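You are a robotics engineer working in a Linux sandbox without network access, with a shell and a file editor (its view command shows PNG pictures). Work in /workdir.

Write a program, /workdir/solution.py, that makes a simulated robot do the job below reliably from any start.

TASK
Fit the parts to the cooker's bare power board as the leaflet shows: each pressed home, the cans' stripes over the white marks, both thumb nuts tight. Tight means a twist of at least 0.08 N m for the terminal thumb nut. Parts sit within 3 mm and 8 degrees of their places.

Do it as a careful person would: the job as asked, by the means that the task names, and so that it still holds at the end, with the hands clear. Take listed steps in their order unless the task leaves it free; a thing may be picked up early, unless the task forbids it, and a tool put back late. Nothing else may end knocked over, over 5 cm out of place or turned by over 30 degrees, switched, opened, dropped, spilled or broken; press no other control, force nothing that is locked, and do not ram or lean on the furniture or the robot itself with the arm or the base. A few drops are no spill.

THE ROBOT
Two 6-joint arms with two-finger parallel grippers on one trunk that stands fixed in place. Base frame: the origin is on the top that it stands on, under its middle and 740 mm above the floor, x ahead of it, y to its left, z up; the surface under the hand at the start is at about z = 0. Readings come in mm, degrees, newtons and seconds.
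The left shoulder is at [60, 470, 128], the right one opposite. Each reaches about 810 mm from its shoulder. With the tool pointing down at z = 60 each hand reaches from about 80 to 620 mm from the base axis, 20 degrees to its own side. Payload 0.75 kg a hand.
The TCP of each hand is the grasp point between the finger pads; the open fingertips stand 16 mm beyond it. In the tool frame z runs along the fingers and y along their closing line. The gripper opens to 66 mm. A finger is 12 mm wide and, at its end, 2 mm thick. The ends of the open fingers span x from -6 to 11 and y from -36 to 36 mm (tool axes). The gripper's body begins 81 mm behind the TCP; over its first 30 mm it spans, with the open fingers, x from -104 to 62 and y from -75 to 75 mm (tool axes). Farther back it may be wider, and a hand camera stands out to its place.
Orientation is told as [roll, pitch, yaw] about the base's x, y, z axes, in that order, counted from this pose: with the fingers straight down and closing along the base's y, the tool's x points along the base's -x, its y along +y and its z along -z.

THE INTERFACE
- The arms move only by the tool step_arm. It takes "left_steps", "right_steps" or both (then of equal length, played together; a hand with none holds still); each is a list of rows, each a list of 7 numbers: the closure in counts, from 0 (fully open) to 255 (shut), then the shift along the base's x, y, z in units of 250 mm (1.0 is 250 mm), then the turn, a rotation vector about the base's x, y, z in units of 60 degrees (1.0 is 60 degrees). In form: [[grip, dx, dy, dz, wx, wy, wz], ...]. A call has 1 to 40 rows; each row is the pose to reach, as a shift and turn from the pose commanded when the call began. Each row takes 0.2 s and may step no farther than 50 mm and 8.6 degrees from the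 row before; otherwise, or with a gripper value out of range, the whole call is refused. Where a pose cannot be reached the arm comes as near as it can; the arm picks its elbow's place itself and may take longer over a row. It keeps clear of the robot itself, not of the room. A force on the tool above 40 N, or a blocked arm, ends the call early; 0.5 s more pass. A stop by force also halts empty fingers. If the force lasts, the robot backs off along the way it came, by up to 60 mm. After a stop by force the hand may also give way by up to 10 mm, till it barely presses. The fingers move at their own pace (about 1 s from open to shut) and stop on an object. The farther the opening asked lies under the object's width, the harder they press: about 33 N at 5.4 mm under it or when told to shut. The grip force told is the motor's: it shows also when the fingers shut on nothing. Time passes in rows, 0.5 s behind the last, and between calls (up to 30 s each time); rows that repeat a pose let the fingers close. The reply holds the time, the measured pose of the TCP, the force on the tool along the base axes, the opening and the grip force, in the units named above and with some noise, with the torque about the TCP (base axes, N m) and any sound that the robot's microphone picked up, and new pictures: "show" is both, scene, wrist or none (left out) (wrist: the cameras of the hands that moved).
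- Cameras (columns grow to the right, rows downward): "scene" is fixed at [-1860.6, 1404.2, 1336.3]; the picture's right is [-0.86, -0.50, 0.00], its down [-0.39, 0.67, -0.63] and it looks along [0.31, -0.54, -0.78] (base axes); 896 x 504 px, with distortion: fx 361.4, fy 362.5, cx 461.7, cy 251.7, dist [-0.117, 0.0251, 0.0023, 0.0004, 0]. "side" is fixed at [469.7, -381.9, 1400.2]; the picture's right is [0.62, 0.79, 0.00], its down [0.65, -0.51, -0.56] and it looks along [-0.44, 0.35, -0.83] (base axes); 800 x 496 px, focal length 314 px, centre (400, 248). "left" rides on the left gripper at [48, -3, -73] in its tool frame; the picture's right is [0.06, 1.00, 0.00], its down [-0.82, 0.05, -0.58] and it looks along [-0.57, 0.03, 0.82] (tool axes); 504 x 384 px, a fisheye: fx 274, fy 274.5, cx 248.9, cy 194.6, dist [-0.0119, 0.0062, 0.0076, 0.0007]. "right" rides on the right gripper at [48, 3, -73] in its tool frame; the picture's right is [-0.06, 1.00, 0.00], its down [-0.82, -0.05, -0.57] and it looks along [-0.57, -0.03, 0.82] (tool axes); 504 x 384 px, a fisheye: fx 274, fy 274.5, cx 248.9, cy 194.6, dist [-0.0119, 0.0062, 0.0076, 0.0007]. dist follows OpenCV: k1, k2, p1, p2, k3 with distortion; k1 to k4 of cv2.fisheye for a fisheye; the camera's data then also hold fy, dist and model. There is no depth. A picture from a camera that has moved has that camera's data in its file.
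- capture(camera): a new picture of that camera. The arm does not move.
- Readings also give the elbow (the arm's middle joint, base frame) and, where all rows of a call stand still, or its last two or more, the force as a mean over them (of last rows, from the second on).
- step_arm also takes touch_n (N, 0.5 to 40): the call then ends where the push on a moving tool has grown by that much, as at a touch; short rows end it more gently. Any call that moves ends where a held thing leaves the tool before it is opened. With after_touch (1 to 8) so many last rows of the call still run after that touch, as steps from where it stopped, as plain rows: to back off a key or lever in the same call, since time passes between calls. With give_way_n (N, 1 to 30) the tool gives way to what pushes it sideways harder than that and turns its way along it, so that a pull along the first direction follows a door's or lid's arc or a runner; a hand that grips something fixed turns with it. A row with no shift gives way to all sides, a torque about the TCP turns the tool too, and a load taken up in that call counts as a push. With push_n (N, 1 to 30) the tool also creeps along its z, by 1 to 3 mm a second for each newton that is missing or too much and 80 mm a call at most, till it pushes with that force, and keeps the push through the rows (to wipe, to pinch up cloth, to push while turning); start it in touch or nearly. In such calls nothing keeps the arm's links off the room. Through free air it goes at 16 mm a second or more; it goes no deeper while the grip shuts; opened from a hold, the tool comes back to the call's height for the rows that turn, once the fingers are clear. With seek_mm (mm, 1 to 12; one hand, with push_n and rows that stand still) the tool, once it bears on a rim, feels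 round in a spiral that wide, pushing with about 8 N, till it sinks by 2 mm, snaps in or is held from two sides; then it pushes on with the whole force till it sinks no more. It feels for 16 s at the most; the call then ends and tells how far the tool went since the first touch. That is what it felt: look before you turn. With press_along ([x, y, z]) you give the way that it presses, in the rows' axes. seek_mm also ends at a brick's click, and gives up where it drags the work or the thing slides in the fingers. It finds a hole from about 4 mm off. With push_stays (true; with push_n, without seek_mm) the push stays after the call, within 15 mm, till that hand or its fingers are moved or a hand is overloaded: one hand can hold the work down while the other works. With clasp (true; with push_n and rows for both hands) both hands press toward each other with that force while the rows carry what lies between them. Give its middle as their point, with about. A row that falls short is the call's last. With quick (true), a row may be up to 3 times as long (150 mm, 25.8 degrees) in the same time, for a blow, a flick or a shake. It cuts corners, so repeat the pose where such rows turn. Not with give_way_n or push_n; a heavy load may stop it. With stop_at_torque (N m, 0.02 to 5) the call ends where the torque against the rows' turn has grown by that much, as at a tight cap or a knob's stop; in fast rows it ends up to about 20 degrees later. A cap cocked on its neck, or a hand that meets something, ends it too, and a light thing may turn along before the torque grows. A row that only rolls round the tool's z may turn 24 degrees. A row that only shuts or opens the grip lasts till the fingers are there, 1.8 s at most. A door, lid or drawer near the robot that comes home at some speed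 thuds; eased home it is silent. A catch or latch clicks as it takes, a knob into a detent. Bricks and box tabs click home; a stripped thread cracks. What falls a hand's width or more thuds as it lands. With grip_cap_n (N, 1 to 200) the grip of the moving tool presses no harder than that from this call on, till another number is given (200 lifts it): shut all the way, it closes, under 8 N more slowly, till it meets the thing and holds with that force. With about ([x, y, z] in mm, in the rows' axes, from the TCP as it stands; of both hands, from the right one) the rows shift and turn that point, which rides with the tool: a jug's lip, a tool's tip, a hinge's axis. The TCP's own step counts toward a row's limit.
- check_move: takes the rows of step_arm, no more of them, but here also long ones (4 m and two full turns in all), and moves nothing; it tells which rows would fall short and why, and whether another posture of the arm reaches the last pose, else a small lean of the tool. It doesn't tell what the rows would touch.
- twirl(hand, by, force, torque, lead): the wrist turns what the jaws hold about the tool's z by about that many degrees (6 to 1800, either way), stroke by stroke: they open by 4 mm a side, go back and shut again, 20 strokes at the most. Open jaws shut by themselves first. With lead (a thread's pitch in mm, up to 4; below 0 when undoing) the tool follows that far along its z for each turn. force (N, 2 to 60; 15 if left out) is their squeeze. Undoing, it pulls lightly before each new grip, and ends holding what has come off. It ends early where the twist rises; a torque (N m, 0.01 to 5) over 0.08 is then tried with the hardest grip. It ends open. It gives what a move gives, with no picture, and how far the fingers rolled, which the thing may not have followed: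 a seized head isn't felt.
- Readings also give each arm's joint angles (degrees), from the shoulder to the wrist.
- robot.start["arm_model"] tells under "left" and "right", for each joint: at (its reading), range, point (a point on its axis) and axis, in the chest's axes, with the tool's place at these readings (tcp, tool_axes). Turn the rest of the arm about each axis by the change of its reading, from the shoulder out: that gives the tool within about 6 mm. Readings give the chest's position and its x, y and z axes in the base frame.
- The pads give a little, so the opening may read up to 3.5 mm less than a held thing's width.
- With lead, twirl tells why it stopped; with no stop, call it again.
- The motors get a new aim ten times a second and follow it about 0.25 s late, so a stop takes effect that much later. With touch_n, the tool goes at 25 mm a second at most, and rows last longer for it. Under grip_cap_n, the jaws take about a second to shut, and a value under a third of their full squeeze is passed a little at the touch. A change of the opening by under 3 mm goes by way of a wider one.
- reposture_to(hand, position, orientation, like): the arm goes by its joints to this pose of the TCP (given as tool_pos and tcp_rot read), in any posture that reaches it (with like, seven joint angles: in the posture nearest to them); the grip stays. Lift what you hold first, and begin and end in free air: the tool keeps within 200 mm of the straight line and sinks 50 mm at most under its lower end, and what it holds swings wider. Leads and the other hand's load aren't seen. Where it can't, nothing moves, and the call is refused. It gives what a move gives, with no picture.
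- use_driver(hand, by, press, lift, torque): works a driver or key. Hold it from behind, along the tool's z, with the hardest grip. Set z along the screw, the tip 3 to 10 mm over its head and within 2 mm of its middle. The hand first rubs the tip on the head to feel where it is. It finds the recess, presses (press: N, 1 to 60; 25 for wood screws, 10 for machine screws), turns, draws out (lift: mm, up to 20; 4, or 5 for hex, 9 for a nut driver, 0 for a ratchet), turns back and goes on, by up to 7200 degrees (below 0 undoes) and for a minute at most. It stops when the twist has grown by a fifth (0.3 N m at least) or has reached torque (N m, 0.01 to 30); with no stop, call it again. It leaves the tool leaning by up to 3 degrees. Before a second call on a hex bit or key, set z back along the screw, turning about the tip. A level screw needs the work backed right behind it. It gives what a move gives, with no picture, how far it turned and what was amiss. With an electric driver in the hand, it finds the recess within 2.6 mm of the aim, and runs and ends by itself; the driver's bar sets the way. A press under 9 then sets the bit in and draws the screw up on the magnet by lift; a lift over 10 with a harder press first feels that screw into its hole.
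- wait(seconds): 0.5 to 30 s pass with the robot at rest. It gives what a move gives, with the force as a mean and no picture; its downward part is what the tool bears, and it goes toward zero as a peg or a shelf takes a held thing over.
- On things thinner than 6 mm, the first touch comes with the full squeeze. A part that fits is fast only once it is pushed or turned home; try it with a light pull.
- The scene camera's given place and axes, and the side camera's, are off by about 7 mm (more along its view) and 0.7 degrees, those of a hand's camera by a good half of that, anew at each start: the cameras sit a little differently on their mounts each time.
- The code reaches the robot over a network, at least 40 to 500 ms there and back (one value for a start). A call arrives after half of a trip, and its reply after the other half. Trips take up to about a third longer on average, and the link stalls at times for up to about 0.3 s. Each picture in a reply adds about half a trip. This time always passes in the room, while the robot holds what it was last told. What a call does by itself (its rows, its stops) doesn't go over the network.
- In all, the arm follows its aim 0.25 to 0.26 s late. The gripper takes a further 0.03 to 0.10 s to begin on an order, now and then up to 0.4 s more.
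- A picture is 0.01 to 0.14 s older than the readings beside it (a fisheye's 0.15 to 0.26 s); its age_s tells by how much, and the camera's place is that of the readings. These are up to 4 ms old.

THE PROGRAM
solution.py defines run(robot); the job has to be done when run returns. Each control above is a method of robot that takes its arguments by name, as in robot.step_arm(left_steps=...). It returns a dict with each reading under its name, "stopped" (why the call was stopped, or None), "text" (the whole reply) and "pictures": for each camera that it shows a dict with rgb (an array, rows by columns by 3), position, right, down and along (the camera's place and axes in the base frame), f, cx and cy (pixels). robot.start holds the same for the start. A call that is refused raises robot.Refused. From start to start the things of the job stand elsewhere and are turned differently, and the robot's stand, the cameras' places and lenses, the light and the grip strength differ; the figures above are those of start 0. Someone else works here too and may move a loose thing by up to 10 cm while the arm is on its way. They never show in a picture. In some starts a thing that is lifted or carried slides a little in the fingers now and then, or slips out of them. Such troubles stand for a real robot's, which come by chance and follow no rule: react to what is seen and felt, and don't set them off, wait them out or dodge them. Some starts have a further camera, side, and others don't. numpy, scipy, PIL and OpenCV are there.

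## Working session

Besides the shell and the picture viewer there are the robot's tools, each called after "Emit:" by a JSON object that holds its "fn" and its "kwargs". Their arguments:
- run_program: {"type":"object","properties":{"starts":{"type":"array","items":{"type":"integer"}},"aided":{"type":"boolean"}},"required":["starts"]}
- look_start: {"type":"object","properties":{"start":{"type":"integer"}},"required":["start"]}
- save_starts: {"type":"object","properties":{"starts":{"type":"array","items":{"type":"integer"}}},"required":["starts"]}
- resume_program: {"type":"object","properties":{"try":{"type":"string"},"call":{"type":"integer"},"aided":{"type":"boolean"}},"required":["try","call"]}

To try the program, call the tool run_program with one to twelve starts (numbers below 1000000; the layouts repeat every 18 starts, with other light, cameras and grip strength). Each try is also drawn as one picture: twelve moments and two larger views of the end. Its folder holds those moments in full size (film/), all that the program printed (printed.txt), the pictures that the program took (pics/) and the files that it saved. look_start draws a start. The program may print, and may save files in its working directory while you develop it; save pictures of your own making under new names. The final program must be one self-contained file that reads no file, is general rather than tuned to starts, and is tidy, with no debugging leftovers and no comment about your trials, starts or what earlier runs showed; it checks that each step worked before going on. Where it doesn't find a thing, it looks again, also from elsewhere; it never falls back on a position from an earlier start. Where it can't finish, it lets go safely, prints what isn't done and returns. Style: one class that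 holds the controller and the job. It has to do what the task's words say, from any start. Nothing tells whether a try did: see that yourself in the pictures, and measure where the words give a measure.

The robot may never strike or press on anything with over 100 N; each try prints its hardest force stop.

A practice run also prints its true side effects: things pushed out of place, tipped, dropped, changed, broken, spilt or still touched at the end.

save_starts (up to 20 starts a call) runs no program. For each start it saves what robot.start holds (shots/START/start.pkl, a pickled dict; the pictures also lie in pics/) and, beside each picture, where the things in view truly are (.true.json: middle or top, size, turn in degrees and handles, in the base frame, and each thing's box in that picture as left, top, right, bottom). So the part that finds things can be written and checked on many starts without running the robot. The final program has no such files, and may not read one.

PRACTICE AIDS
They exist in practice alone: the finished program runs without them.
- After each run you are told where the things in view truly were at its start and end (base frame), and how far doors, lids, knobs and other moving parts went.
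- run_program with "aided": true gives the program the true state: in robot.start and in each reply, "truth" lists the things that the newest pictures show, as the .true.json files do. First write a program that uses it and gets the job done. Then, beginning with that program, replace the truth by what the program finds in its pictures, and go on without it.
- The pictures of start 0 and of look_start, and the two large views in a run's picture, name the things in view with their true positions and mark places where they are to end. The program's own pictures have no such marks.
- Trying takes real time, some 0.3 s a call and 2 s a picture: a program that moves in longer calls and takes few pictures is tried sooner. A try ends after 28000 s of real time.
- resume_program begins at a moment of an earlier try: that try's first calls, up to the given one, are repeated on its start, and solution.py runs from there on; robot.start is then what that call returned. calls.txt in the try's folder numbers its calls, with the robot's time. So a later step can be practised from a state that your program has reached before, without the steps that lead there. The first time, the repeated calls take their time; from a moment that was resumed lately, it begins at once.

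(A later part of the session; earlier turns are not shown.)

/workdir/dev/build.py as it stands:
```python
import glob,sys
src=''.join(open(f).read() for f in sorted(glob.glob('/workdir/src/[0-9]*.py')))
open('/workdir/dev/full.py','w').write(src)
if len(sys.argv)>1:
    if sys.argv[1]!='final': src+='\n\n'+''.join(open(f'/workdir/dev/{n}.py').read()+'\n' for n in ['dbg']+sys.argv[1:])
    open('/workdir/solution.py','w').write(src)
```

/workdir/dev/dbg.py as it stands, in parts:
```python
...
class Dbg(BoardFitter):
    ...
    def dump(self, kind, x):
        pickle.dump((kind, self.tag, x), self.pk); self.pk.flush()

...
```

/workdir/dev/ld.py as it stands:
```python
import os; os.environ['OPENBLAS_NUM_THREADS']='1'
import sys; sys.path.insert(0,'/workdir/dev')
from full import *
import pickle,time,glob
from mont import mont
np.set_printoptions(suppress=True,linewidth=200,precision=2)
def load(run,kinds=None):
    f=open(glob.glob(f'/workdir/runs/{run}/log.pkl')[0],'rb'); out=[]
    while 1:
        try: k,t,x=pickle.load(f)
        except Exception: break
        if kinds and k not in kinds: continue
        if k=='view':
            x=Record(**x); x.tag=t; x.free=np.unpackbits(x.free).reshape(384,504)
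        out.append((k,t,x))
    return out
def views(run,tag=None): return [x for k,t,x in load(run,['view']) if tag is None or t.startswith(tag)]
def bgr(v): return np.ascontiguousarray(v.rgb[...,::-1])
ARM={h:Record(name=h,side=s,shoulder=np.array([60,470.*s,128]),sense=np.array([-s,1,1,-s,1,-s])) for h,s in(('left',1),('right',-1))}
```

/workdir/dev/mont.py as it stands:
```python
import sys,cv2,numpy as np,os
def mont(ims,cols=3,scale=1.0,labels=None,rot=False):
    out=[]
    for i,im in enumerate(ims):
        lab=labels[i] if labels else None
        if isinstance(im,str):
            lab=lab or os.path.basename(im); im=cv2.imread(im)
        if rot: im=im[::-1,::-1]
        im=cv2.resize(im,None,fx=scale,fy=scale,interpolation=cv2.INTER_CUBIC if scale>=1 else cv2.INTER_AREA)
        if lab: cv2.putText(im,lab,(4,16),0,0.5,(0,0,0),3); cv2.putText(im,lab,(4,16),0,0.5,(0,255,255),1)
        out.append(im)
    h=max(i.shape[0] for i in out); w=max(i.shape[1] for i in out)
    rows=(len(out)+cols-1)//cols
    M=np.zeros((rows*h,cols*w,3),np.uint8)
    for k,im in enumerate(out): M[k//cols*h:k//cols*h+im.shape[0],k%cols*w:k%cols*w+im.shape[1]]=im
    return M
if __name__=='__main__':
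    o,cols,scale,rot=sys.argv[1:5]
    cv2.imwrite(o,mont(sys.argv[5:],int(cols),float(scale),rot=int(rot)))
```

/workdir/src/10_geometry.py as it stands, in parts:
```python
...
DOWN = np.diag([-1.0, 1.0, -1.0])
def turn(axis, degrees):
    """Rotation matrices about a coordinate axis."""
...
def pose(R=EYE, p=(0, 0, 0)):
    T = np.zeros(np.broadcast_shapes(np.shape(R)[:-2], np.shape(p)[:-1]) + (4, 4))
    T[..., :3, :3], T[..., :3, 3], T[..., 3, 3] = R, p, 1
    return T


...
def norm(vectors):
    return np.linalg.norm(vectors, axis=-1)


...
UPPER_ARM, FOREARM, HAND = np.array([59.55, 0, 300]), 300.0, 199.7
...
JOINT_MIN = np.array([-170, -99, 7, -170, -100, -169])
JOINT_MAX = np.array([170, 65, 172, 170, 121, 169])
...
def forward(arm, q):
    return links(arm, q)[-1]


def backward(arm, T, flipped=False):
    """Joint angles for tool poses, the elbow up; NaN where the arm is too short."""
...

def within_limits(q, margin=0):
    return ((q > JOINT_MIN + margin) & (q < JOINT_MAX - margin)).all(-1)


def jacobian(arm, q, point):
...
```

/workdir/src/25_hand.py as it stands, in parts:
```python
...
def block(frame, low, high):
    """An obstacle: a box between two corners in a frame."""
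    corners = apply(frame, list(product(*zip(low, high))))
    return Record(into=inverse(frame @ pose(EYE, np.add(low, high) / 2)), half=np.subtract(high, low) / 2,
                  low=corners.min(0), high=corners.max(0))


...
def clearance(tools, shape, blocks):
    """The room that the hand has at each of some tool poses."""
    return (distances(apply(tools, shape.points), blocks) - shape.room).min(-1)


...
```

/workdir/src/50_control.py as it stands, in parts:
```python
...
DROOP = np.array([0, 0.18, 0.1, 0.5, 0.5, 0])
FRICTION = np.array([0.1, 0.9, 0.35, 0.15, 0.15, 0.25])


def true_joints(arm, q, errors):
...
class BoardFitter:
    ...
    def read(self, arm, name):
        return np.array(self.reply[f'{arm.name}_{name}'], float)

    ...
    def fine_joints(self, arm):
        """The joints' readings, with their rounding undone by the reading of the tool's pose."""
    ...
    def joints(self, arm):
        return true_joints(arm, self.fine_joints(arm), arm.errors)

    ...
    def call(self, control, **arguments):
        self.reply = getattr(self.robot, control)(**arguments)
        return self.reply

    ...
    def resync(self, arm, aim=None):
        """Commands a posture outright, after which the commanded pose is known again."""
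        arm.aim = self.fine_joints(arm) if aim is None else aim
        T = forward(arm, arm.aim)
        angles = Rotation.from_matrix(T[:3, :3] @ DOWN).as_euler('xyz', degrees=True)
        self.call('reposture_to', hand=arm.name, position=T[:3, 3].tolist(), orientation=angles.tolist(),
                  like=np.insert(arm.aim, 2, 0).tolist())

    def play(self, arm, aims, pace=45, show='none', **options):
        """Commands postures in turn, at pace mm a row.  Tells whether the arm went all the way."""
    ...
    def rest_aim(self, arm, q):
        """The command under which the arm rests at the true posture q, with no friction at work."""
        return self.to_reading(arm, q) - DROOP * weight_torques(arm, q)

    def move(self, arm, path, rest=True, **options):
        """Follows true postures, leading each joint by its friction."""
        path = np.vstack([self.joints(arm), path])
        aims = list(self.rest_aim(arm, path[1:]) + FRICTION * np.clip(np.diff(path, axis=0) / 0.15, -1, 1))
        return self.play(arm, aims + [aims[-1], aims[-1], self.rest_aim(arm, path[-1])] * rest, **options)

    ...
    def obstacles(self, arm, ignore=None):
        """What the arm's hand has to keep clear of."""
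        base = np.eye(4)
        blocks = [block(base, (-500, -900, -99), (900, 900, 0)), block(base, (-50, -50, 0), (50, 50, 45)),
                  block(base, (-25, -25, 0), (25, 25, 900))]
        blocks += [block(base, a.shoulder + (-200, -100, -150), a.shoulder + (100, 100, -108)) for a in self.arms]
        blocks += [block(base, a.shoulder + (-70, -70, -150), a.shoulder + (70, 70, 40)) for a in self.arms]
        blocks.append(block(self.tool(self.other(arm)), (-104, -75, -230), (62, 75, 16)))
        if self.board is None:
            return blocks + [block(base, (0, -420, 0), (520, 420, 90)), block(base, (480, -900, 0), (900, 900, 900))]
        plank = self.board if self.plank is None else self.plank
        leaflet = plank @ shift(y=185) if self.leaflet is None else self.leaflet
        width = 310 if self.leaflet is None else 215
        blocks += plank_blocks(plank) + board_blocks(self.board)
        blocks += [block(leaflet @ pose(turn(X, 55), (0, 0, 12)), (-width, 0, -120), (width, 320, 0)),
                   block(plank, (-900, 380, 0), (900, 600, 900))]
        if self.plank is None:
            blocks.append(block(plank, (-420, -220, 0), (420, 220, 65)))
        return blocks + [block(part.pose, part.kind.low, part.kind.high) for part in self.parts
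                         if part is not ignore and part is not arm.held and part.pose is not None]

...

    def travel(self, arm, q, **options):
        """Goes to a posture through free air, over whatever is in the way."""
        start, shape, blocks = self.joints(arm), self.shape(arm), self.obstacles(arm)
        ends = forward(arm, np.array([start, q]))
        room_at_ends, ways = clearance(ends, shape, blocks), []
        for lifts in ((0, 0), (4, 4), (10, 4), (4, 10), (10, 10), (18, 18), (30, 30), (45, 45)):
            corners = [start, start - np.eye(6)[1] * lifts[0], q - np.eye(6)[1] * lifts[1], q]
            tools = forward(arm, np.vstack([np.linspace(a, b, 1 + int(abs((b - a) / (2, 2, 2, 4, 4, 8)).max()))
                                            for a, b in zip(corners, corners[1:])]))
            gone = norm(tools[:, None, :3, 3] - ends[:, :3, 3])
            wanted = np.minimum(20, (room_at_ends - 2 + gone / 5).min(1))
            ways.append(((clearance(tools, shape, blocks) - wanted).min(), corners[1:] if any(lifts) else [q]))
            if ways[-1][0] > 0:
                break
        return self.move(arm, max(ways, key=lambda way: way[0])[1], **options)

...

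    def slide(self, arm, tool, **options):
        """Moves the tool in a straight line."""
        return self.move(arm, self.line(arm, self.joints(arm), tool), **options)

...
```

```bash
cd /workdir; ls -la /dev/null; for s in 20 21 22; do echo == $s; grep -n -i "stop\|reach\|heard" runs/010_start$s/log.txt | cut -c1-330; done; tail -32 runs/010_start22/log.txt | cut -c1-200
cat > /tmp/a.py <<'E'
import sys; sys.path.insert(0,'/workdir/dev')
from ld import *
ims=[]
for r in ('010_start20','010_start22'):
    V=views(r,'hand'); ims+=[bgr(v)[20:330,90:410] for v in V]
    print(len(V))
cv2.imwrite('/tmp/a.png',mont(ims,6,0.9))
E
python3 /tmp/a.py
```

```text
crw-rw-rw- 1 root root 1, 3 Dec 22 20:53 /dev/null
== 20
3:  #3 6s r move [316.2, -570.9, 270.8] [2.3, -9.4, -28.4] F [-1.2, 2.1, -0.7] op 65.9 0.0  stopped in row 19 (right hand): the force on the tool passed its limit at 56 N (the readings are from after the stop); the commanded pose is now the measured one
29:  #17 53s r move [322.1, -569.4, 261.7] [2.5, -7.3, -28.7] F [4.7, 0.2, 3.7] op 65.9 0.2  stopped in row 3 (right hand): the force on the tool passed its limit at 48 N (the readings are from after the stop); the commanded pose is now the measured one
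120:  #64 198s r move [347.0, -565.3, 243.0] [1.2, -6.9, -14.2] F [3.2, -0.3, 1.4] op 65.9 0.0  stopped in row 20 (right hand): the force on the tool passed its limit at 44 N (the readings are from after the stop); the commanded pose is now the measured one
== 21
3:  #3 6s r move [304.9, -575.2, 288.5] [1.2, -14.0, -25.8] F [2.8, 2.6, 1.9] op 66.0 0.0  stopped in row 17 (right hand): the force on the tool passed its limit at 40 N (the readings are from after the stop); the commanded pose is now the measured one
29:  #17 56s r move [308.6, -573.8, 283.3] [1.7, -12.6, -26.4] F [6.8, 0.9, 3.1] op 66.0 0.1  stopped in row 3 (right hand): the force on the tool passed its limit at 40 N (the readings are from after the stop); the commanded pose is now the measured one
111:  #60 191s r move [45.9, -135.9, 293.6] [40.9, -21.8, 21.1] F [3.2, 4.4, 2.6] op 66.0 0.1  the right upper arm leant on something, up to 80 N | hardest press of base, trunk or arm so far: 67 N | stopped in row 8 (right hand): the arm was blocked (upper arm on something outside); the commanded pose is now the measured one
152:  #81 264s r move [350.1, -560.8, 227.2] [3.9, -2.6, -16.8] F [-5.7, 1.2, -3.7] op 66.0 0.1  hardest press of base, trunk or arm so far: 67 N | stopped in row 20 (right hand): the force on the tool passed its limit at 40 N (the readings are from after the stop); the commanded pose is now the measured one
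== 22
3:  #3 7s r move [307.2, -575.5, 288.4] [1.0, -14.0, -25.8] F [7.9, -2.4, 4.4] op 66.0 0.1  stopped in row 18 (right hand): the force on the tool passed its limit at 40 N (the readings are from after the stop); the commanded pose is now the measured one
29:  #17 61s r move [309.3, -574.5, 284.1] [1.3, -13.0, -26.1] F [2.2, 1.4, -1.6] op 66.0 0.0  stopped in row 3 (right hand): the force on the tool passed its limit at 40 N (the readings are from after the stop); the commanded pose is now the measured one
94:  #51 179s r move [42.3, -241.7, 106.0] [20.4, -25.7, 92.1] F [-1.6, -3.0, -4.7] op 66.0 0.0  the right upper arm leant on something, up to 38 N | hardest press of base, trunk or arm so far: 34 N | stopped in row 10 (right hand): the arm was blocked (upper arm on something outside); the commanded pose is now the measured one
118:  #65 233s r move [341.0, -564.3, 245.1] [2.5, -5.5, -17.2] F [-3.7, 8.3, 0.8] op 66.0 0.2  hardest press of base, trunk or arm so far: 34 N | stopped in row 5 (right hand): the force on the tool passed its limit at 41 N (the readings are from after the stop); the commanded pose is now the measured one
182:  #105 366s r move [195.3, 9.2, 142.1] [47.6, -31.4, 9.3] F [-2.4, -9.4, 3.0] op 3.9 33.3  right hand out of reach, approached as far as the arm can: row 12 (row 12: the arm can't take that pose from this posture; short by 17.0 mm and 8.0 degrees) | hardest press of base, trunk or arm so far: 34 N
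  #104 363s r move [124.8, -196.9, 128.6] [1.0, -1.9, 90.4] F [0.4, 1.6, 0.2] op 3.9 33.5  hardest press of base, trunk or arm so far: 34 N
  view 73 right hand
meet [220.  70. 190.] [ 73.47  16.89 116.12  -0.1  -42.11  92.36] [ 65.17   9.85  82.35   2.25  88.88 -40.29]
  #105 366s r move [195.3, 9.2, 142.1] [47.6, -31.4, 9.3] F [-2.4, -9.4, 3.0] op 3.9 33.3  right hand out of reach, approached as far as the arm can: row 12 (row 12: the arm can't take that pose from 
  #106 371s l move [172.6, 76.5, 164.4] [38.8, -35.2, -104.7] F [-0.3, -2.2, 5.5] op 66.0 0.0  hardest press of base, trunk or arm so far: 34 N
  #107 373s l move [170.8, 75.9, 162.5] [38.8, -34.7, -105.2] F [0.4, -1.9, -3.2] op 66.0 0.1  hardest press of base, trunk or arm so far: 34 N
  view 74 left hand
  #108 375s l set_opening [170.8, 75.5, 163.0] [38.8, -34.9, -105.2] F [0.2, -4.7, -0.4] op 34.1 0.0  hardest press of base, trunk or arm so far: 34 N
  #109 378s l move [187.0, 54.8, 142.2] [38.8, -35.2, -105.1] F [0.7, -0.4, -1.4] op 34.1 0.1  hardest press of base, trunk or arm so far: 34 N
  view 75 left hand
  #110 380s l move [194.3, 47.4, 132.5] [38.8, -34.9, -105.0] F [0.4, 6.6, -2.9] op 34.1 0.0  hardest press of base, trunk or arm so far: 34 N
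  #111 382s l settle [193.9, 47.0, 131.7] [38.7, -34.8, -104.9] F [0.8, 3.3, -3.2] op 34.1 0.1  hardest press of base, trunk or arm so far: 34 N
  #112 384s l settle [192.6, 45.1, 132.0] [38.7, -34.7, -105.2] F [-0.8, 4.3, -2.7] op 34.1 0.0  hardest press of base, trunk or arm so far: 34 N
  #113 386s l settle [192.0, 44.1, 130.2] [39.0, -34.5, -105.3] F [-1.3, -2.3, -2.6] op 34.1 0.1  hardest press of base, trunk or arm so far: 34 N
  #114 387s l settle [191.8, 43.8, 128.8] [39.1, -34.2, -105.4] F [-1.0, -2.1, -3.3] op 34.1 0.1  hardest press of base, trunk or arm so far: 34 N
  #115 389s l settle [191.9, 42.9, 127.6] [39.3, -34.1, -105.6] F [0.1, -5.9, -2.5] op 34.1 0.1  hardest press of base, trunk or arm so far: 34 N
  #116 391s l settle [191.4, 42.6, 137.9] [40.2, -35.6, -106.1] F [-0.8, 0.6, 1.6] op 34.1 0.1  hardest press of base, trunk or arm so far: 34 N
  #117 392s l view [191.4, 43.0, 137.3] [40.0, -35.4, -106.0] F [0.2, 0.8, 1.2] op 34.1 0.1  hardest press of base, trunk or arm so far: 34 N
  view 76 left hand
  #118 393s r view [197.0, 11.5, 142.8] [47.9, -31.5, 9.0] F [-1.1, -2.8, 2.2] op 3.9 33.2  hardest press of base, trunk or arm so far: 34 N
  view 77 right hand
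H [ -1.5  -18.54  13.54] [  0.  -12.5   8.5]
  #119 395s l set_opening [192.4, 43.7, 136.3] [39.9, -35.2, -105.9] F [-1.1, 0.2, 1.2] op 14.8 32.7  hardest press of base, trunk or arm so far: 34 N
  #120 396s l view [192.4, 43.7, 136.3] [39.9, -35.2, -105.9] F [-1.1, 0.2, 0.9] op 14.8 33.1  hardest press of base, trunk or arm so far: 34 N
  view 78 left hand
  #121 398s r set_opening [196.5, 11.8, 142.6] [48.0, -31.5, 9.1] F [-2.0, -3.0, 3.7] op 9.6 0.0  hardest press of base, trunk or arm so far: 34 N
  #122 399s l view [192.4, 43.8, 136.1] [39.8, -35.1, -105.8] F [-0.9, 1.4, -0.2] op 14.8 32.8  hardest press of base, trunk or arm so far: 34 N
  view 79 left hand
  #123 402s r move [189.7, -14.4, 172.2] [50.0, -32.2, 7.8] F [1.5, 5.6, -2.1] op 9.6 0.0  hardest press of base, trunk or arm so far: 34 N
  view 80 right hand
  #124 403s l view [192.4, 43.9, 135.8] [39.8, -35.1, -105.8] F [-0.8, 1.0, 0.0] op 14.8 32.9  hardest press of base, trunk or arm so far: 34 N
  view 81 left hand
9
9
```

View /tmp/a.png

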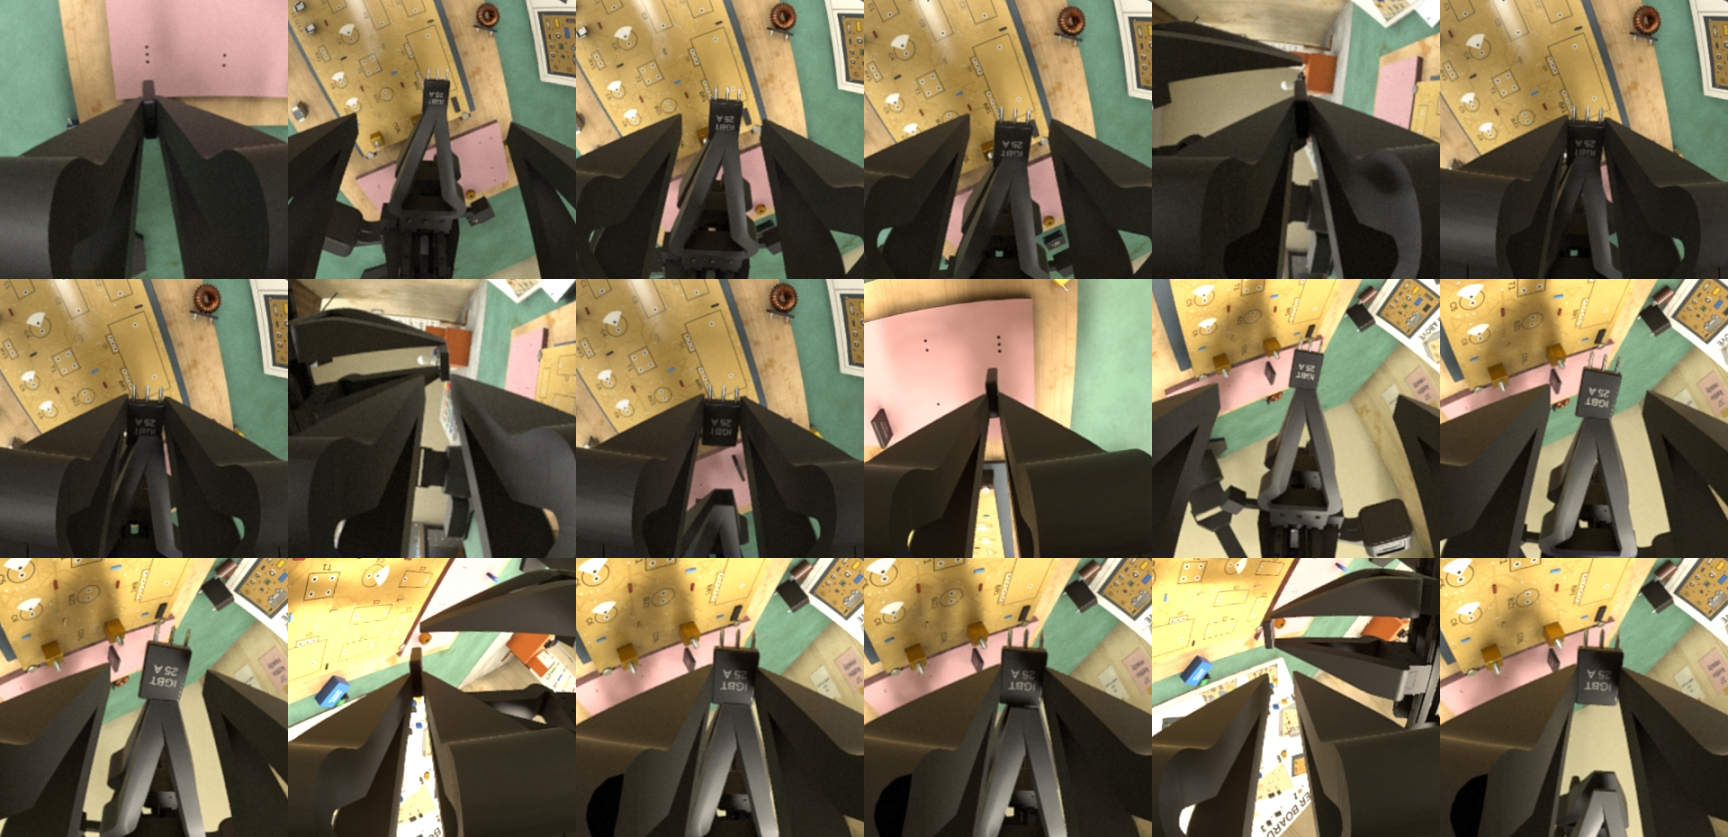

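```bash
cd /workdir; ls runs/010_start21/film; cat > /tmp/a.py <<'E'
import sys; sys.path.insert(0,'/workdir/dev')
from ld import *
for r in ('010_start20','010_start21','010_start22'):
    for k,t,x in load(r,['play']):
        if not x.ok: print(r,x.t,x.h,'q0',x.q0,'q',x.q,'\n',x.aims[:3])
E
python3 /tmp/a.py
```

```text
00_0s.png
01_21s.png
02_47s.png
03_67s.png
04_88s.png
05_116s.png
06_146s.png
07_177s.png
08_213s.png
09_257s.png
10_324s.png
11_372s.png
010_start20 5.9 right q0 [50.52  9.37 77.97  0.01 93.47 50.41] q [-22.51 -21.6  104.14   1.38  87.95   5.73] 
 [[ 50.52 -10.36  77.54  -0.05  93.29  50.41]
 [-24.94 -30.93 104.59  -0.01  86.55  -0.09]
 [-24.84 -11.48 104.26  -0.    86.84   0.16]]
010_start20 52.7 right q0 [-22.5  -21.92 104.14   1.11  87.88   5.49] q [-21.93 -19.66 104.12   1.65  87.96   6.68] 
 [[-24.94 -11.48 104.61  -0.15  86.69  -0.09]
 [-24.94 -11.48 104.61  -0.15  86.69  -0.09]
 [-24.94 -11.48 104.61  -0.15  86.69  -0.09]]
010_start20 198.2 right q0 [46.03 31.43 68.85 -1.8  72.09 60.3 ] q [-19.61 -15.17 103.62   1.88  84.8   -5.57] 
 [[ 46.03  24.98  68.41  -1.88  71.97  60.3 ]
 [-24.46 -16.81 104.32  -0.16  85.81  -2.29]
 [-24.36 -11.09 103.98  -0.31  85.69  -2.04]]
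010_start21 5.8 right q0 [50.15  6.8  81.4   0.02 92.64 50.12] q [-23.79 -25.63 104.48   0.71  87.16   1.91] 
 [[ 50.15 -12.88  80.97  -0.04  92.46  50.12]
 [-24.94 -30.93 104.59  -0.02  86.55  -0.09]
 [-24.84 -11.48 104.26  -0.    86.84   0.16]]
010_start21 56.2 right q0 [-24.01 -26.31 104.68   0.71  86.75   1.45] q [-23.41 -24.4  104.35   1.01  87.43   2.89] 
 [[-24.94 -11.48 104.29  -0.15  86.99  -0.09]
 [-24.94 -11.48 104.29  -0.15  86.99  -0.09]
 [-24.94 -11.48 104.29  -0.15  86.99  -0.09]]
010_start21 191.1 right q0 [ 93.41   6.28 118.    -2.31  48.28  64.44] q [ 95.72 -31.63 118.    -7.4   48.69  69.  ] 
 [[ 93.41 -39.89 117.58  -2.39  47.89  64.44]
 [ 54.78  -8.99  73.26  -2.75  93.04  -5.9 ]
 [ 54.88  35.22  73.64  -2.6   93.25  -5.65]]
010_start21 264.4 right q0 [84.77 27.43 79.91  0.5  79.19 59.64] q [-20.01 -12.06 103.49   4.02  86.24  -3.49] 
 [[-24.58 -13.15 104.08   0.37  85.65   0.97]
 [-24.58 -13.15 104.08   0.37  85.65   0.97]
 [-24.58 -13.15 104.08   0.37  85.65   0.97]]
010_start22 6.6 right q0 [50.38  8.39 79.12 -0.09 93.09 50.24] q [-23.43 -25.23 104.2    0.42  87.01   2.24] 
 [[ 50.38 -11.32  78.69  -0.15  92.91  50.24]
 [-24.94 -30.93 104.59   0.09  86.55  -0.09]
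 [-24.84 -11.48 104.26  -0.    86.84   0.16]]
010_start22 61.2 right q0 [-23.6  -26.15 104.31   0.23  86.78   2.01] q [-23.24 -24.44 104.28   0.68  87.16   2.73] 
 [[-24.94 -11.48 104.61  -0.15  86.97  -0.09]
 [-24.94 -11.48 104.61  -0.15  86.97  -0.09]
 [-24.94 -11.48 104.61  -0.15  86.97  -0.09]]
010_start22 179.3 right q0 [ 82.83  -9.95 132.5    3.36  51.19 -65.16] q [ 69.91 -31.42 149.31  36.95  52.32 -47.49] 
 [[ 82.83 -15.5  132.11   3.43  51.09 -65.16]
 [ 67.75 -32.59 150.9   40.87  52.12 -46.67]
 [ 67.85 -26.83 150.57  40.71  51.98 -46.92]]
010_start22 233.2 right q0 [54.48 33.35 67.61 -0.38 58.21 60.52] q [-20.43 -15.34 103.29   2.8   86.76  -3.39] 
 [[ 54.48  20.91  67.14  -0.45  57.97  60.52]
 [-25.23 -17.28 104.38   1.67  87.01  -1.79]
 [-25.13 -11.55 104.04   1.52  86.88  -1.54]]
010_start22 366.4 right q0 [ 75.62 -12.29 122.91   1.55  67.8  -15.38] q [ 74.39   4.73 118.61 -11.89   1.89  62.61] 
 [[ 73.08  16.4  115.14   1.23 -42.52  90.92]
 [ 73.08  16.4  115.14   1.23 -42.52  90.92]
 [ 73.08  16.4  115.14   1.23 -42.52  90.92]]
```

View /workdir/runs/010_start21/film.png

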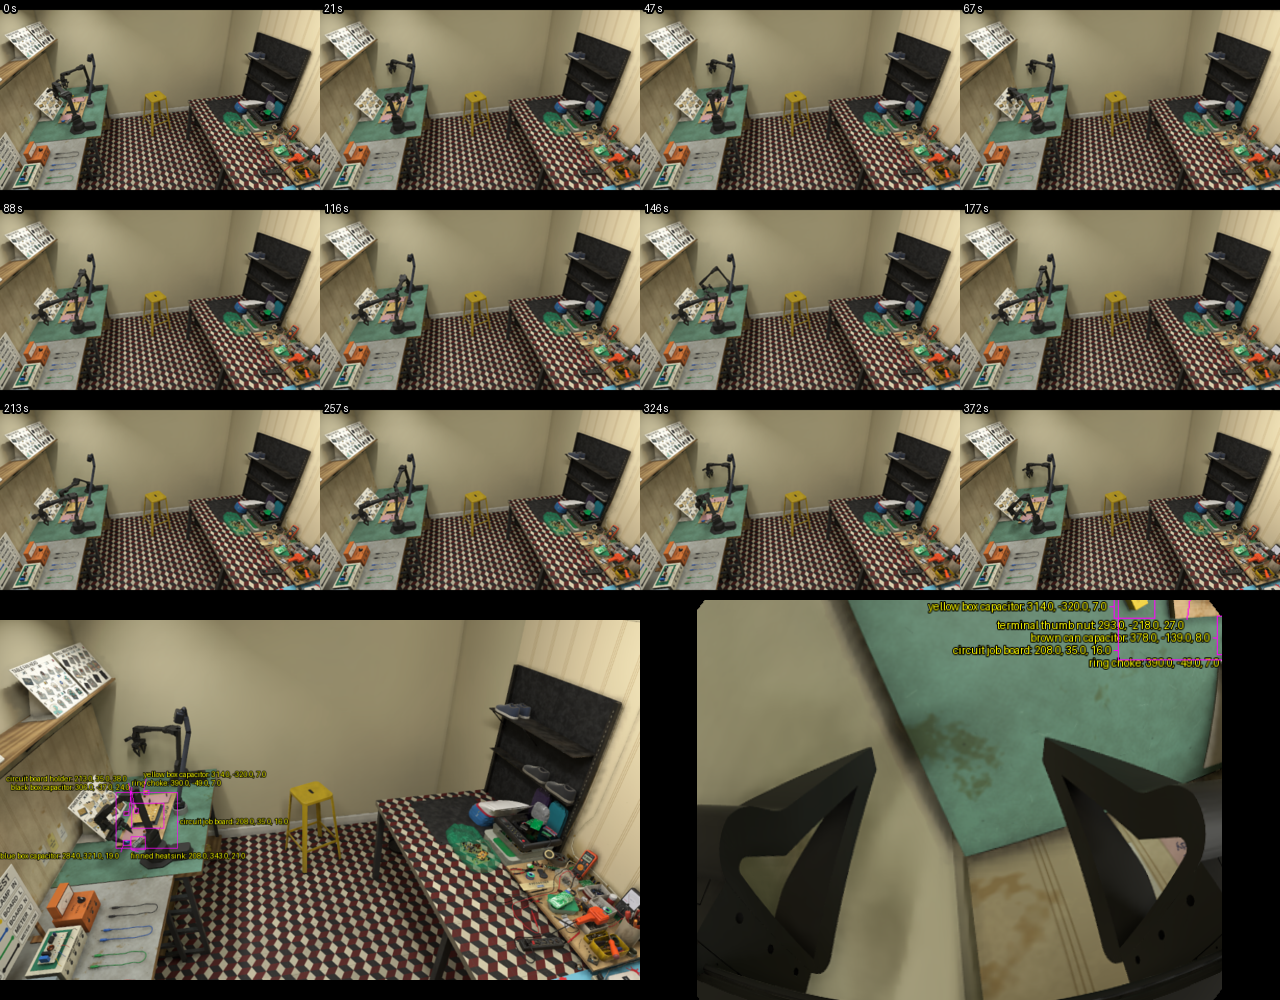

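```bash
cd /workdir; tail -42 runs/010_start20/log.txt | grep -v view | cut -c1-130; cat > /tmp/a.py <<'E'
import sys; sys.path.insert(0,'/workdir/dev')
from ld import *
for r in ('010_start20',):
    for k,t,x in load(r,['play']):
        if t=='hand' and len(x.aims)==4: print(x.t,x.h[0],'push-q0',x.aims[0]-x.q0,'dq',x.q-x.q0,'push-q',x.aims[0]-x.q)
E
python3 /tmp/a.py; sed -n 1,60p dev/e1.py | cut -c1-220
```

```text
  #91 279s r settle [176.4, -199.3, 52.8] [0.6, -0.1, -87.6] F [0.7, 0.7, -2.6] op 19.8 0.0  
  #92 281s r settle [175.5, -200.2, 51.4] [0.2, -0.2, -87.6] F [-1.5, -0.2, -2.3] op 19.8 0.0  
  #93 282s r settle [175.0, -201.7, 50.0] [0.1, -0.3, -87.6] F [-3.0, -4.6, -4.5] op 19.8 0.0  
  #94 283s r settle [174.5, -202.3, 49.2] [0.1, -0.4, -87.6] F [-2.0, -4.7, -4.4] op 19.8 0.1  
  #95 285s r settle [174.8, -202.1, 48.0] [0.4, -0.1, -87.6] F [-1.1, -4.2, -5.5] op 19.8 0.1  
  #96 286s r settle [176.9, -195.9, 51.2] [0.7, 0.8, -87.7] F [2.5, 6.3, -1.5] op 19.8 0.0  
  #97 287s r set_opening [176.8, -196.8, 50.9] [0.7, 0.5, -87.7] F [3.0, 5.2, 0.0] op 3.8 33.1  
G [ 1.88  0.66 31.77]
  #98 290s r move [176.3, -198.9, 68.8] [0.6, -0.1, -87.5] F [0.0, 0.2, -0.1] op 3.8 32.6  
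  #99 292s r move [176.3, -199.4, 123.0] [0.6, -0.1, -87.6] F [0.7, -0.2, -1.6] op 3.8 32.8  
meet [280.   0. 150.] [  64.33   17.78  127.48   -1.85  -55.57 -100.08] [ 66.03  23.79  70.    -7.96  78.14 -47.39]
  #100 296s r move [255.9, -38.9, 143.5] [19.2, -52.9, 41.9] F [-1.2, 0.5, 4.2] op 3.8 33.0  
  #101 301s r move [275.7, 3.8, 160.3] [-91.7, 13.6, 157.4] F [0.2, 3.2, 1.1] op 3.8 32.8  
  #102 306s l move [280.7, 26.6, 225.4] [11.0, 1.6, -115.5] F [-7.5, 17.1, -8.1] op 65.9 0.1  
  #103 306s l move [280.7, 26.8, 225.6] [11.0, 1.6, -115.7] F [-1.8, 2.3, -1.4] op 65.9 0.0  
  #104 308s l set_opening [280.7, 26.7, 225.8] [11.0, 1.6, -115.7] F [-1.8, 3.9, -2.4] op 34.0 0.2  
  #105 310s l move [286.8, 23.9, 192.8] [11.0, 1.3, -115.5] F [1.6, -4.2, 2.6] op 34.0 0.0  
  #106 312s l move [290.0, 22.9, 177.4] [11.0, 1.4, -115.6] F [2.3, -7.7, 3.9] op 34.0 0.0  
  #107 314s l settle [290.2, 23.0, 177.4] [11.0, 1.5, -115.6] F [-1.9, 4.3, -1.7] op 34.0 0.0  
  #108 315s l settle [289.2, 22.0, 177.7] [11.3, 1.4, -115.6] F [0.7, -1.4, 0.3] op 34.0 0.0  
  #109 316s l settle [288.0, 21.9, 175.9] [11.3, 1.6, -116.0] F [-0.9, -0.1, -2.4] op 34.0 0.2  
  #110 318s l settle [288.9, 23.5, 174.1] [11.3, 2.1, -115.8] F [-2.5, 7.9, -4.7] op 34.0 0.1  
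  #111 320s l settle [288.7, 22.3, 172.9] [11.7, 2.0, -115.9] F [0.6, -2.2, -1.2] op 34.0 0.0  
  #112 321s l settle [291.6, 24.7, 174.4] [11.7, 2.3, -115.9] F [-4.0, 8.9, -6.1] op 34.0 0.0  
H [ -1.33 -14.     6.87] [  0.  -12.5   8.5]
  #115 324s l set_opening [291.7, 24.5, 175.0] [11.8, 2.2, -115.8] F [0.8, 1.1, 0.8] op 14.8 33.1  
  #117 326s r set_opening [276.4, 3.0, 160.0] [-91.5, 13.5, 157.1] F [1.0, 1.6, -3.7] op 9.7 0.0  
  #119 329s r move [260.5, -34.2, 165.8] [-91.6, 13.7, 158.1] F [0.5, 1.3, -3.7] op 9.7 0.0  
274.4 r push-q0 [ 86.75   9.64  20.78  -2.39 -24.39 160.65] dq [ 86.6    9.75  19.65  -2.69 -22.37 160.55] push-q [ 0.16 -0.11  1.13  0.31 -2.02  0.1 ]
279.2 r push-q0 [-0.17  0.25  0.87  0.62 -2.13 -0.72] dq [ 0.01 -0.    0.02  0.12 -0.24 -0.18] push-q [-0.18  0.25  0.85  0.5  -1.88 -0.54]
280.6 r push-q0 [-0.26  0.38  1.25  0.87 -2.28 -0.83] dq [-0.11  0.15  0.16  0.38 -0.02 -0.32] push-q [-0.15  0.23  1.09  0.49 -2.26 -0.51]
281.9 r push-q0 [ 0.   -0.74  1.49  0.14 -2.66 -0.1 ] dq [-0.02  0.    0.33  0.01 -0.19 -0.01] push-q [ 0.02 -0.74  1.16  0.14 -2.47 -0.09]
283.3 r push-q0 [ 0.15 -0.74  1.49  0.14 -2.87  0.29] dq [ 0.03 -0.02  0.19  0.   -0.12  0.02] push-q [ 0.12 -0.72  1.3   0.14 -2.75  0.27]
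284.7 r push-q0 [ 0.   -0.72  1.44  0.14 -3.15 -0.1 ] dq [ 0.09 -0.04  0.34 -0.22 -0.71  0.26] push-q [-0.09 -0.69  1.1   0.36 -2.44 -0.36]
286.1 r push-q0 [-0.22  0.27 -0.87  0.69 -2.84 -0.75] dq [ 0.01  0.18 -0.98  0.13 -0.11  0.02] push-q [-0.24  0.09  0.1   0.56 -2.74 -0.77]
289.6 r push-q0 [-0.25 -3.66 -1.28  0.39  2.53 -0.7 ] dq [-0.05 -2.13 -1.61 -0.04  4.32 -0.28] push-q [-0.21 -1.53  0.32  0.43 -1.78 -0.42]
306.4 l push-q0 [ 93.02  33.91 -44.54 -10.     1.99 -46.15] dq [ 92.52  34.94 -45.28  -8.87   3.27 -46.42] push-q [ 0.5  -1.04  0.74 -1.13 -1.28  0.26]
313.8 l push-q0 [ 0.53 -2.65  1.24 -1.32 -1.45  0.67] dq [ 0.01 -0.01  0.02 -0.09  0.01  0.  ] push-q [ 0.52 -2.63  1.21 -1.23 -1.46  0.67]
315.2 l push-q0 [ 0.92 -2.87  1.61 -1.63 -1.86  1.07] dq [ 0.2  -0.05  0.04 -0.12 -0.18  0.21] push-q [ 0.72 -2.82  1.57 -1.51 -1.68  0.85]
316.5 l push-q0 [ 0.95 -3.01  1.97 -1.91 -2.08  1.06] dq [ 0.2  -0.04  0.43 -0.18 -0.33 -0.13] push-q [ 0.75 -2.96  1.54 -1.74 -1.75  1.18]
318.1 l push-q0 [ 0.35 -3.11  1.94 -2.14 -2.15  1.52] dq [-0.03  0.04  0.28 -0.35  0.05  0.13] push-q [ 0.39 -3.15  1.66 -1.79 -2.21  1.38]
319.5 l push-q0 [ 0.81 -3.33  2.06 -2.19 -2.61  1.58] dq [ 0.18 -0.08  0.41 -0.28 -0.7   0.25] push-q [ 0.63 -3.25  1.65 -1.92 -1.91  1.33]
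320.9 l push-q0 [-0.22 -3.36  1.8  -2.07 -1.96 -0.3 ] dq [-0.37 -0.1  -0.13 -0.12  0.37 -0.47] push-q [ 0.15 -3.26  1.93 -1.95 -2.33  0.17]
class E1(Dbg):
    def goto(self, arm, T, show='none', n=1, **k):
        T0 = self.tool(arm)
        q = backward(arm, pose(T[:3, :3], np.linspace(T0[:3, 3], T[:3, 3], n + 1)[1:]))
        if not within_limits(q).all(): self.log('unreachable', q); return False
        return self.move(arm, q, show=show, **k)
    def park(self, arm):
        q = self.joints(arm); T = self.tool(arm)
        self.goto(arm, pose(T[:3, :3], [*T[:2, 3], max(T[2, 3], 150)]))
        self.goto(arm, pose(DOWN, (380, arm.side * 470, 230)))
    def gaze(self, arm, target, dist, roll, pitch, lean, off=18):
        R = turn(Z, bearing(target - arm.shoulder)) @ turn(Y, pitch) @ turn(X, lean) @ turn(Z, roll) @ DOWN
        return pose(R, target - R @ (turn(Y, -off)[:, Z] * dist + arm.mount[:3, 3]))
    def cal(self, arms):
        for a in self.arms: self.resync(a)
        self.park(self.other(arms[0]))
        for a in arms:
            self.tag = 'cal'
            for dist, roll, pitch, lean in [(220, 60, -10, 0), (170, 0, 0, 0), (170, -70, -10, 20), (160, -120, -20, -5), (150, -30, -30, -20), (150, 50, -30, 20), (160, 120, -15, -25), (150, 70, 12, -5), (140, 10, 5, 25
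                t = np.array([260, -15, 42.]) if self.board is None else self.board[:3, 3] + [0, 20 * a.side, 42]
                if self.goto(a, self.gaze(a, t, dist, roll * a.side, pitch, lean * a.side), 'wrist'):
                    ok = self.sight_board(self.view(a)); self.log('sight', ok, ok and len(self.sightings[-1].marks))
            if a is not arms[-1]: self.park(a)
        self.log('rms', self.adjust(), self.board[:3, 3], bearing(self.board[:, 0]), [a.errors for a in arms])
    def opening(self, arm, mm, **k):
        arm.grip = int(np.clip(round((66 - mm) / 66 * 255), 0, 255)); self.play(arm, [arm.aim], **k)
```

```bash
cd /workdir; grep -h "miss" runs/008_start5/log.txt | head -44 | cut -c1-120; cat > /tmp/a.py <<'E'
import sys; sys.path.insert(0,'/workdir/dev')
from ld import *
n=0
for r in ('008_start5',):
    for k,t,x in load(r,['play']):
        if len(x.aims)==4 and np.allclose(x.aims[0],x.aims[2]) and abs(x.q-x.q0).max()<2:
            n+=1
            if n<26: print('%.0f'%x.t,x.h[0],'push-q0',x.aims[0]-x.q0,'dq',x.q-x.q0,'push-q',x.aims[0]-x.q)
E
python3 /tmp/a.py
```

```text
miss [-0.02  0.15 -0.03 -0.02  0.07  0.16] [ 0.02 -0.34 -0.72 -0.18  0.08 -0.16]
miss [ 0.49  0.58  0.48  0.27 -0.37  0.04] [-4.63 -0.7  -5.32 -0.48  0.54  0.3 ]
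miss [ 0.52  0.62  0.42  0.29 -0.16  0.35] [-5.08 -0.99 -5.34 -0.64  0.65  0.01]
miss [ 0.48  0.66  0.34  0.25 -0.05  0.04] [-4.74 -1.11 -5.21 -0.71  0.66  0.3 ]
miss [ 0.17  0.69  0.28  0.46 -0.02 -0.43] [-3.68 -1.4  -5.1  -0.62  0.81  0.33]
miss [ 0.03  0.79  0.24  0.24 -0.22  0.02] [-1.98 -1.46 -5.54 -0.6   0.58 -0.12]
miss [-0.03  0.88  0.17  0.35 -0.14 -0.15] [-1.93 -1.42 -5.72 -0.63  0.71 -0.09]
miss [-0.09  0.87  0.41 -0.11 -0.18 -0.18] [-0.98 -3.41 -7.44 -0.99  0.49  0.15]
miss [-0.07  0.6   0.33 -0.03  0.02 -0.19] [-1.22 -3.02 -5.29 -0.81  0.47  0.13]
miss [-0.02  0.21 -0.14 -0.26  0.12  0.4 ] [ 0.9  -0.42 -0.73 -0.28 -0.09 -0.29]
miss [-0.03 -0.26  0.37  0.07 -0.   -0.39] [-1.06 -1.72 -0.02 -0.07  0.11  0.32]
miss [-0.01  0.34  0.28 -0.13  0.1  -0.08] [-1.02 -2.64 -3.44 -0.67  0.28  0.13]
miss [ 0.04  0.09 -0.1  -0.    0.12  0.32] [-0.23  0.14 -0.17 -0.1   0.06 -0.27]
miss [2.26  nan  nan  nan  nan  nan] [nan nan nan nan nan nan]
31 r push-q0 [ 0.   -1.53 -0.42  0.15 -0.02  0.  ] dq [-0.01  0.03 -0.15 -0.02  0.14 -0.02] push-q [ 0.01 -1.56 -0.27  0.17 -0.17  0.02]
43 r push-q0 [ 0.59  0.6   0.48  0.46 -0.58  0.29] dq [-0.03 -0.05  0.06 -0.02 -0.2  -0.31] push-q [ 0.62  0.64  0.42  0.48 -0.37  0.6 ]
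44 r push-q0 [ 1.02  1.04  0.82  0.76 -0.53  0.94] dq [ 0.04 -0.04  0.08  0.04 -0.11  0.31] push-q [ 0.98  1.08  0.74  0.72 -0.43  0.63]
46 r push-q0 [ 1.38  1.48  1.08  0.97 -0.48  0.67] dq [ 0.31 -0.03  0.07 -0.21 -0.03  0.47] push-q [ 1.07  1.51  1.01  1.19 -0.45  0.2 ]
47 r push-q0 [ 1.24  1.91  1.29  1.59 -0.2  -0.68] dq [ 0.14 -0.1   0.03  0.22  0.2  -0.45] push-q [ 1.1   2.02  1.26  1.36 -0.4  -0.23]
48 r push-q0 [ 1.14  2.42  1.5   1.6  -0.67  0.02] dq [ 0.06 -0.09  0.08 -0.11 -0.08  0.16] push-q [ 1.07  2.51  1.43  1.71 -0.59 -0.14]
50 r push-q0 [-0.13  2.91  1.59  2.06 -0.73 -0.38] dq [-0.14 -0.04  0.1   0.33 -0.22  0.28] push-q [ 0.01  2.95  1.49  1.73 -0.52 -0.66]
61 r push-q0 [-0.19  0.74  0.38 -0.22 -0.39 -0.43] dq [-0.02  0.28  0.08 -0.08 -0.2   0.01] push-q [-0.17  0.46  0.3  -0.14 -0.19 -0.44]
63 r push-q0 [-0.23  0.86  0.63 -0.17 -0.03 -0.62] dq [-0.05  0.38  0.47  0.22 -0.1  -0.59] push-q [-0.19  0.48  0.16 -0.39  0.07 -0.03]
64 r push-q0 [-0.06  0.69 -0.87 -0.64  0.21  0.65] dq [ 0.01  0.48 -0.51 -0.32  0.12  0.79] push-q [-0.08  0.21 -0.35 -0.33  0.09 -0.14]
66 r push-q0 [-0.22 -2.2   0.53  0.26 -0.06 -0.43] dq [-0.02 -0.61  0.09  0.19 -0.1  -0.31] push-q [-0.2  -1.6   0.44  0.07  0.04 -0.12]
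67 r push-q0 [-0.06  0.56  0.72 -0.45  0.18 -0.2 ] dq [-0.06  0.25  0.37 -0.12 -0.02 -0.4 ] push-q [-0.01  0.31  0.34 -0.33  0.21  0.2 ]
68 r push-q0 [ 0.14  0.41 -0.45 -0.13  0.33  0.18] dq [ 0.    0.09 -0.1  -0.04  0.12  0.51] push-q [ 0.14  0.32 -0.35 -0.09  0.21 -0.33]
```

```bash
cd /workdir/src; python3 - <<'E'
s=open('10_geometry.py').read()
s=s.replace('''def within_limits(q, margin=0):
    return ((q > JOINT_MIN + margin) & (q < JOINT_MAX - margin)).all(-1)''','''def within_limits(q, margin=0):
    """Whether the joints are in their ranges, and the elbow does not stick out over the bench's end."""
    overhang = -np.sin(np.radians(q[..., 0])) * np.sin(np.radians(q[..., 1])) * UPPER_ARM[Z]
    return ((q > JOINT_MIN + margin) & (q < JOINT_MAX - margin)).all(-1) & (overhang < 115 - margin)''')
open('10_geometry.py','w').write(s)
s=open('50_control.py').read()
a=s.index("    def travel("); b=s.index("    def slide(")
s=s[:a]+'''    def route(self, arm, q):
        """Postures that lead to q over whatever is in the way; None if there is no such way."""
        start, shape, blocks = self.joints(arm), self.shape(arm), self.obstacles(arm)
        ends = forward(arm, np.array([start, q]))
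        room_at_ends, best = clearance(ends, shape, blocks), (-12, None)
        for lifts in sorted(product(LIFTS, LIFTS), key=lambda lifts: np.abs(lifts).sum()):
            corners = [start, start + lifts[0], q + lifts[1], q]
            path = np.vstack([np.linspace(a, b, 1 + int(abs((b - a) / (2, 2, 2, 4, 4, 8)).max()))
                              for a, b in zip(corners, corners[1:])])
            if within_limits(path, -8).all():
                tools = forward(arm, path)
                gone = norm(tools[:, None, :3, 3] - ends[:, :3, 3])
                wanted, room = np.minimum(20, (room_at_ends - 2 + gone / 5).min(1)), clearance(tools, shape, blocks)
                if (room - wanted).min() > best[0] and (room > np.minimum(wanted, 6)).all():
                    best = (room - wanted).min(), [b for a, b in zip(corners, corners[1:]) if (a != b).any()]
                if best[0] > 0:
                    break
        return best[1]

    def travel(self, arm, q, **options):
        """Goes to a posture through free air.  Tells whether it got there."""
        path = self.route(arm, q)
        while path:
            bends = np.array([self.joints(arm)] + path)[:, 4]
            straight = (bends[:-1] * bends[1:] < 0) | (np.minimum(abs(bends[:-1]), abs(bends[1:])) < 12)
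            if not straight.any():
                return self.move(arm, path, **options)
            count = straight.argmax()
            if count and not self.move(arm, path[:count], rest=False):
                break
            if self.resync(arm, self.rest_aim(arm, path[count]))['stopped']:
                break
            path = path[count + 1:]
            if not path:
                return self.move(arm, [q], **options)
        return False

    def park(self, arm):
        q = backward(arm, pose(turn(Z, -10 * arm.side) @ DOWN, arm.shoulder + (275, -50 * arm.side, 80)))
        if abs(q - self.joints(arm))[:5].max() > 5:
            self.travel(arm, np.r_[q[:5], self.joints(arm)[5] / 2])

'''+s[b:]
s=s.replace("""        self.call('reposture_to', hand=arm.name, position=T[:3, 3].tolist(), orientation=angles.tolist(),
                  like=np.insert(arm.aim, 2, 0).tolist())""","""        return self.call('reposture_to', hand=arm.name, position=T[:3, 3].tolist(), orientation=angles.tolist(),
                         like=np.insert(arm.aim, 2, 0).tolist())""")
s=s.replace("""                arm.aim = self.fine_joints(arm)
                return False""","""                for each in self.arms:
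                    self.resync(each, self.rest_aim(each, self.joints(each)))
                return False""")
s=s.replace("""        blocks += [block(base, a.shoulder + (-200""","""        blocks += [block(base, (-500, y, 0), (900, y + 300, 900)) for y in (-915, 615)]
        blocks += [block(base, a.shoulder + (-200""")
s=s.replace("""FRICTION = np.array([0.1, 0.9, 0.35, 0.15, 0.15, 0.25])
""","""FRICTION = np.array([0.1, 0.9, 0.35, 0.15, 0.15, 0.25])
LIFTS = [np.array([0, -a, -b, 0, 0, 0]) for a, b in ((0, 0), (4, 0), (10, 0), (2, 14), (20, 0), (12, 22), (32, 0))]
""")
open('50_control.py','w').write(s)
E
cat > ../dev/e4.py <<'E'
class E(Dbg):
    def main(self):
        for a in self.arms: self.resync(a)
        a = self.arms[0]; self.park(self.arms[1]); rng = np.random.default_rng(0)
        q = backward(a, pose(turn(Z, -40) @ DOWN, (260, 60, 130))); self.travel(a, q); rest = self.rest_aim(a, q)
        s = np.array([1, 1, 1, 1, -1, 1])
        self.tag = 'ramp'
        for i in range(22): self.play(a, [rest + s * (FRICTION + .3 + .04 * i)] * 2)
        self.tag = 'hold'
        for i in range(5): self.play(a, [a.aim] * 5)
        self.tag = 'rep'
        for i in range(22, 40):
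            q0 = self.fine_joints(a); self.resync(a, rest + s * (FRICTION + .3 + .04 * i))
            self.dump('play', Record(h=a.name, q0=q0, aims=np.array([a.aim]), q=self.fine_joints(a), t=self.reply['clock']))
        self.tag = 'back'
        for i in range(16): self.play(a, [a.aim - s * FRICTION * .2] * 2)
        for tag, amp, rep in (('d1', (3, -2.5, 2, -1.6, 1.3, -1, .7, -.4), 1), ('d2', (1.8, -1.4, 1.1, -.9, .7, -.5), 2)):
            self.tag = tag
            for i in range(12):
                t = rest + rng.normal(0, 1, 6)
                self.play(a, [t + FRICTION * k for k in amp for _ in range(rep)] + [t])
def run(robot): E(robot).main()
E
cd ../dev; python3 build.py e4; cat plot.py | head -30
```

```text
import numpy as np,cv2
COL=[(200,0,0),(0,0,220),(0,150,0),(0,140,220),(180,0,180),(120,120,0),(0,0,0)]
def plot(series,w=900,h=260,title='',line=True):
    im=np.full((h,w,3),255,np.uint8); S=[(np.arange(len(s)),np.array(s,float)) if not isinstance(s,tuple) else (np.array(s[0],float),np.array(s[1],float)) for s in series]
    x0=min(s[0].min() for s in S);x1=max(s[0].max() for s in S);y0=min(s[1].min() for s in S);y1=max(s[1].max() for s in S)+1e-9
    f=lambda x,y:(int(45+(x-x0)/(x1-x0+1e-9)*(w-55)),int(h-18-(y-y0)/(y1-y0)*(h-30)))
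    def ticks(a,b):
        st=10**np.floor(np.log10((b-a+1e-9)/4)); st*=1 if (b-a)/st<10 else 2 if (b-a)/st<20 else 5
        return np.arange(np.ceil(a/st)*st,b,st)
    for y in ticks(y0,y1): cv2.line(im,f(x0,y),f(x1,y),(220,220,220)); cv2.putText(im,'%g'%round(y,4),(2,f(x0,y)[1]+4),0,.38,(0,0,0))
    for x in ticks(x0,x1): cv2.line(im,f(x,y0),f(x,y1),(220,220,220)); cv2.putText(im,'%g'%round(x,4),(f(x,y0)[0]-8,h-4),0,.38,(0,0,0))
    for k,(x,y) in enumerate(S):
        P=[f(a,b) for a,b in zip(x,y)]
        if line: cv2.polylines(im,[np.array(P)],False,COL[k%7],1,cv2.LINE_AA)
        for p in P: cv2.circle(im,p,2 if not line else 1,COL[k%7],-1)
    cv2.putText(im,title,(55,14),0,.5,(0,0,0)); return im
```

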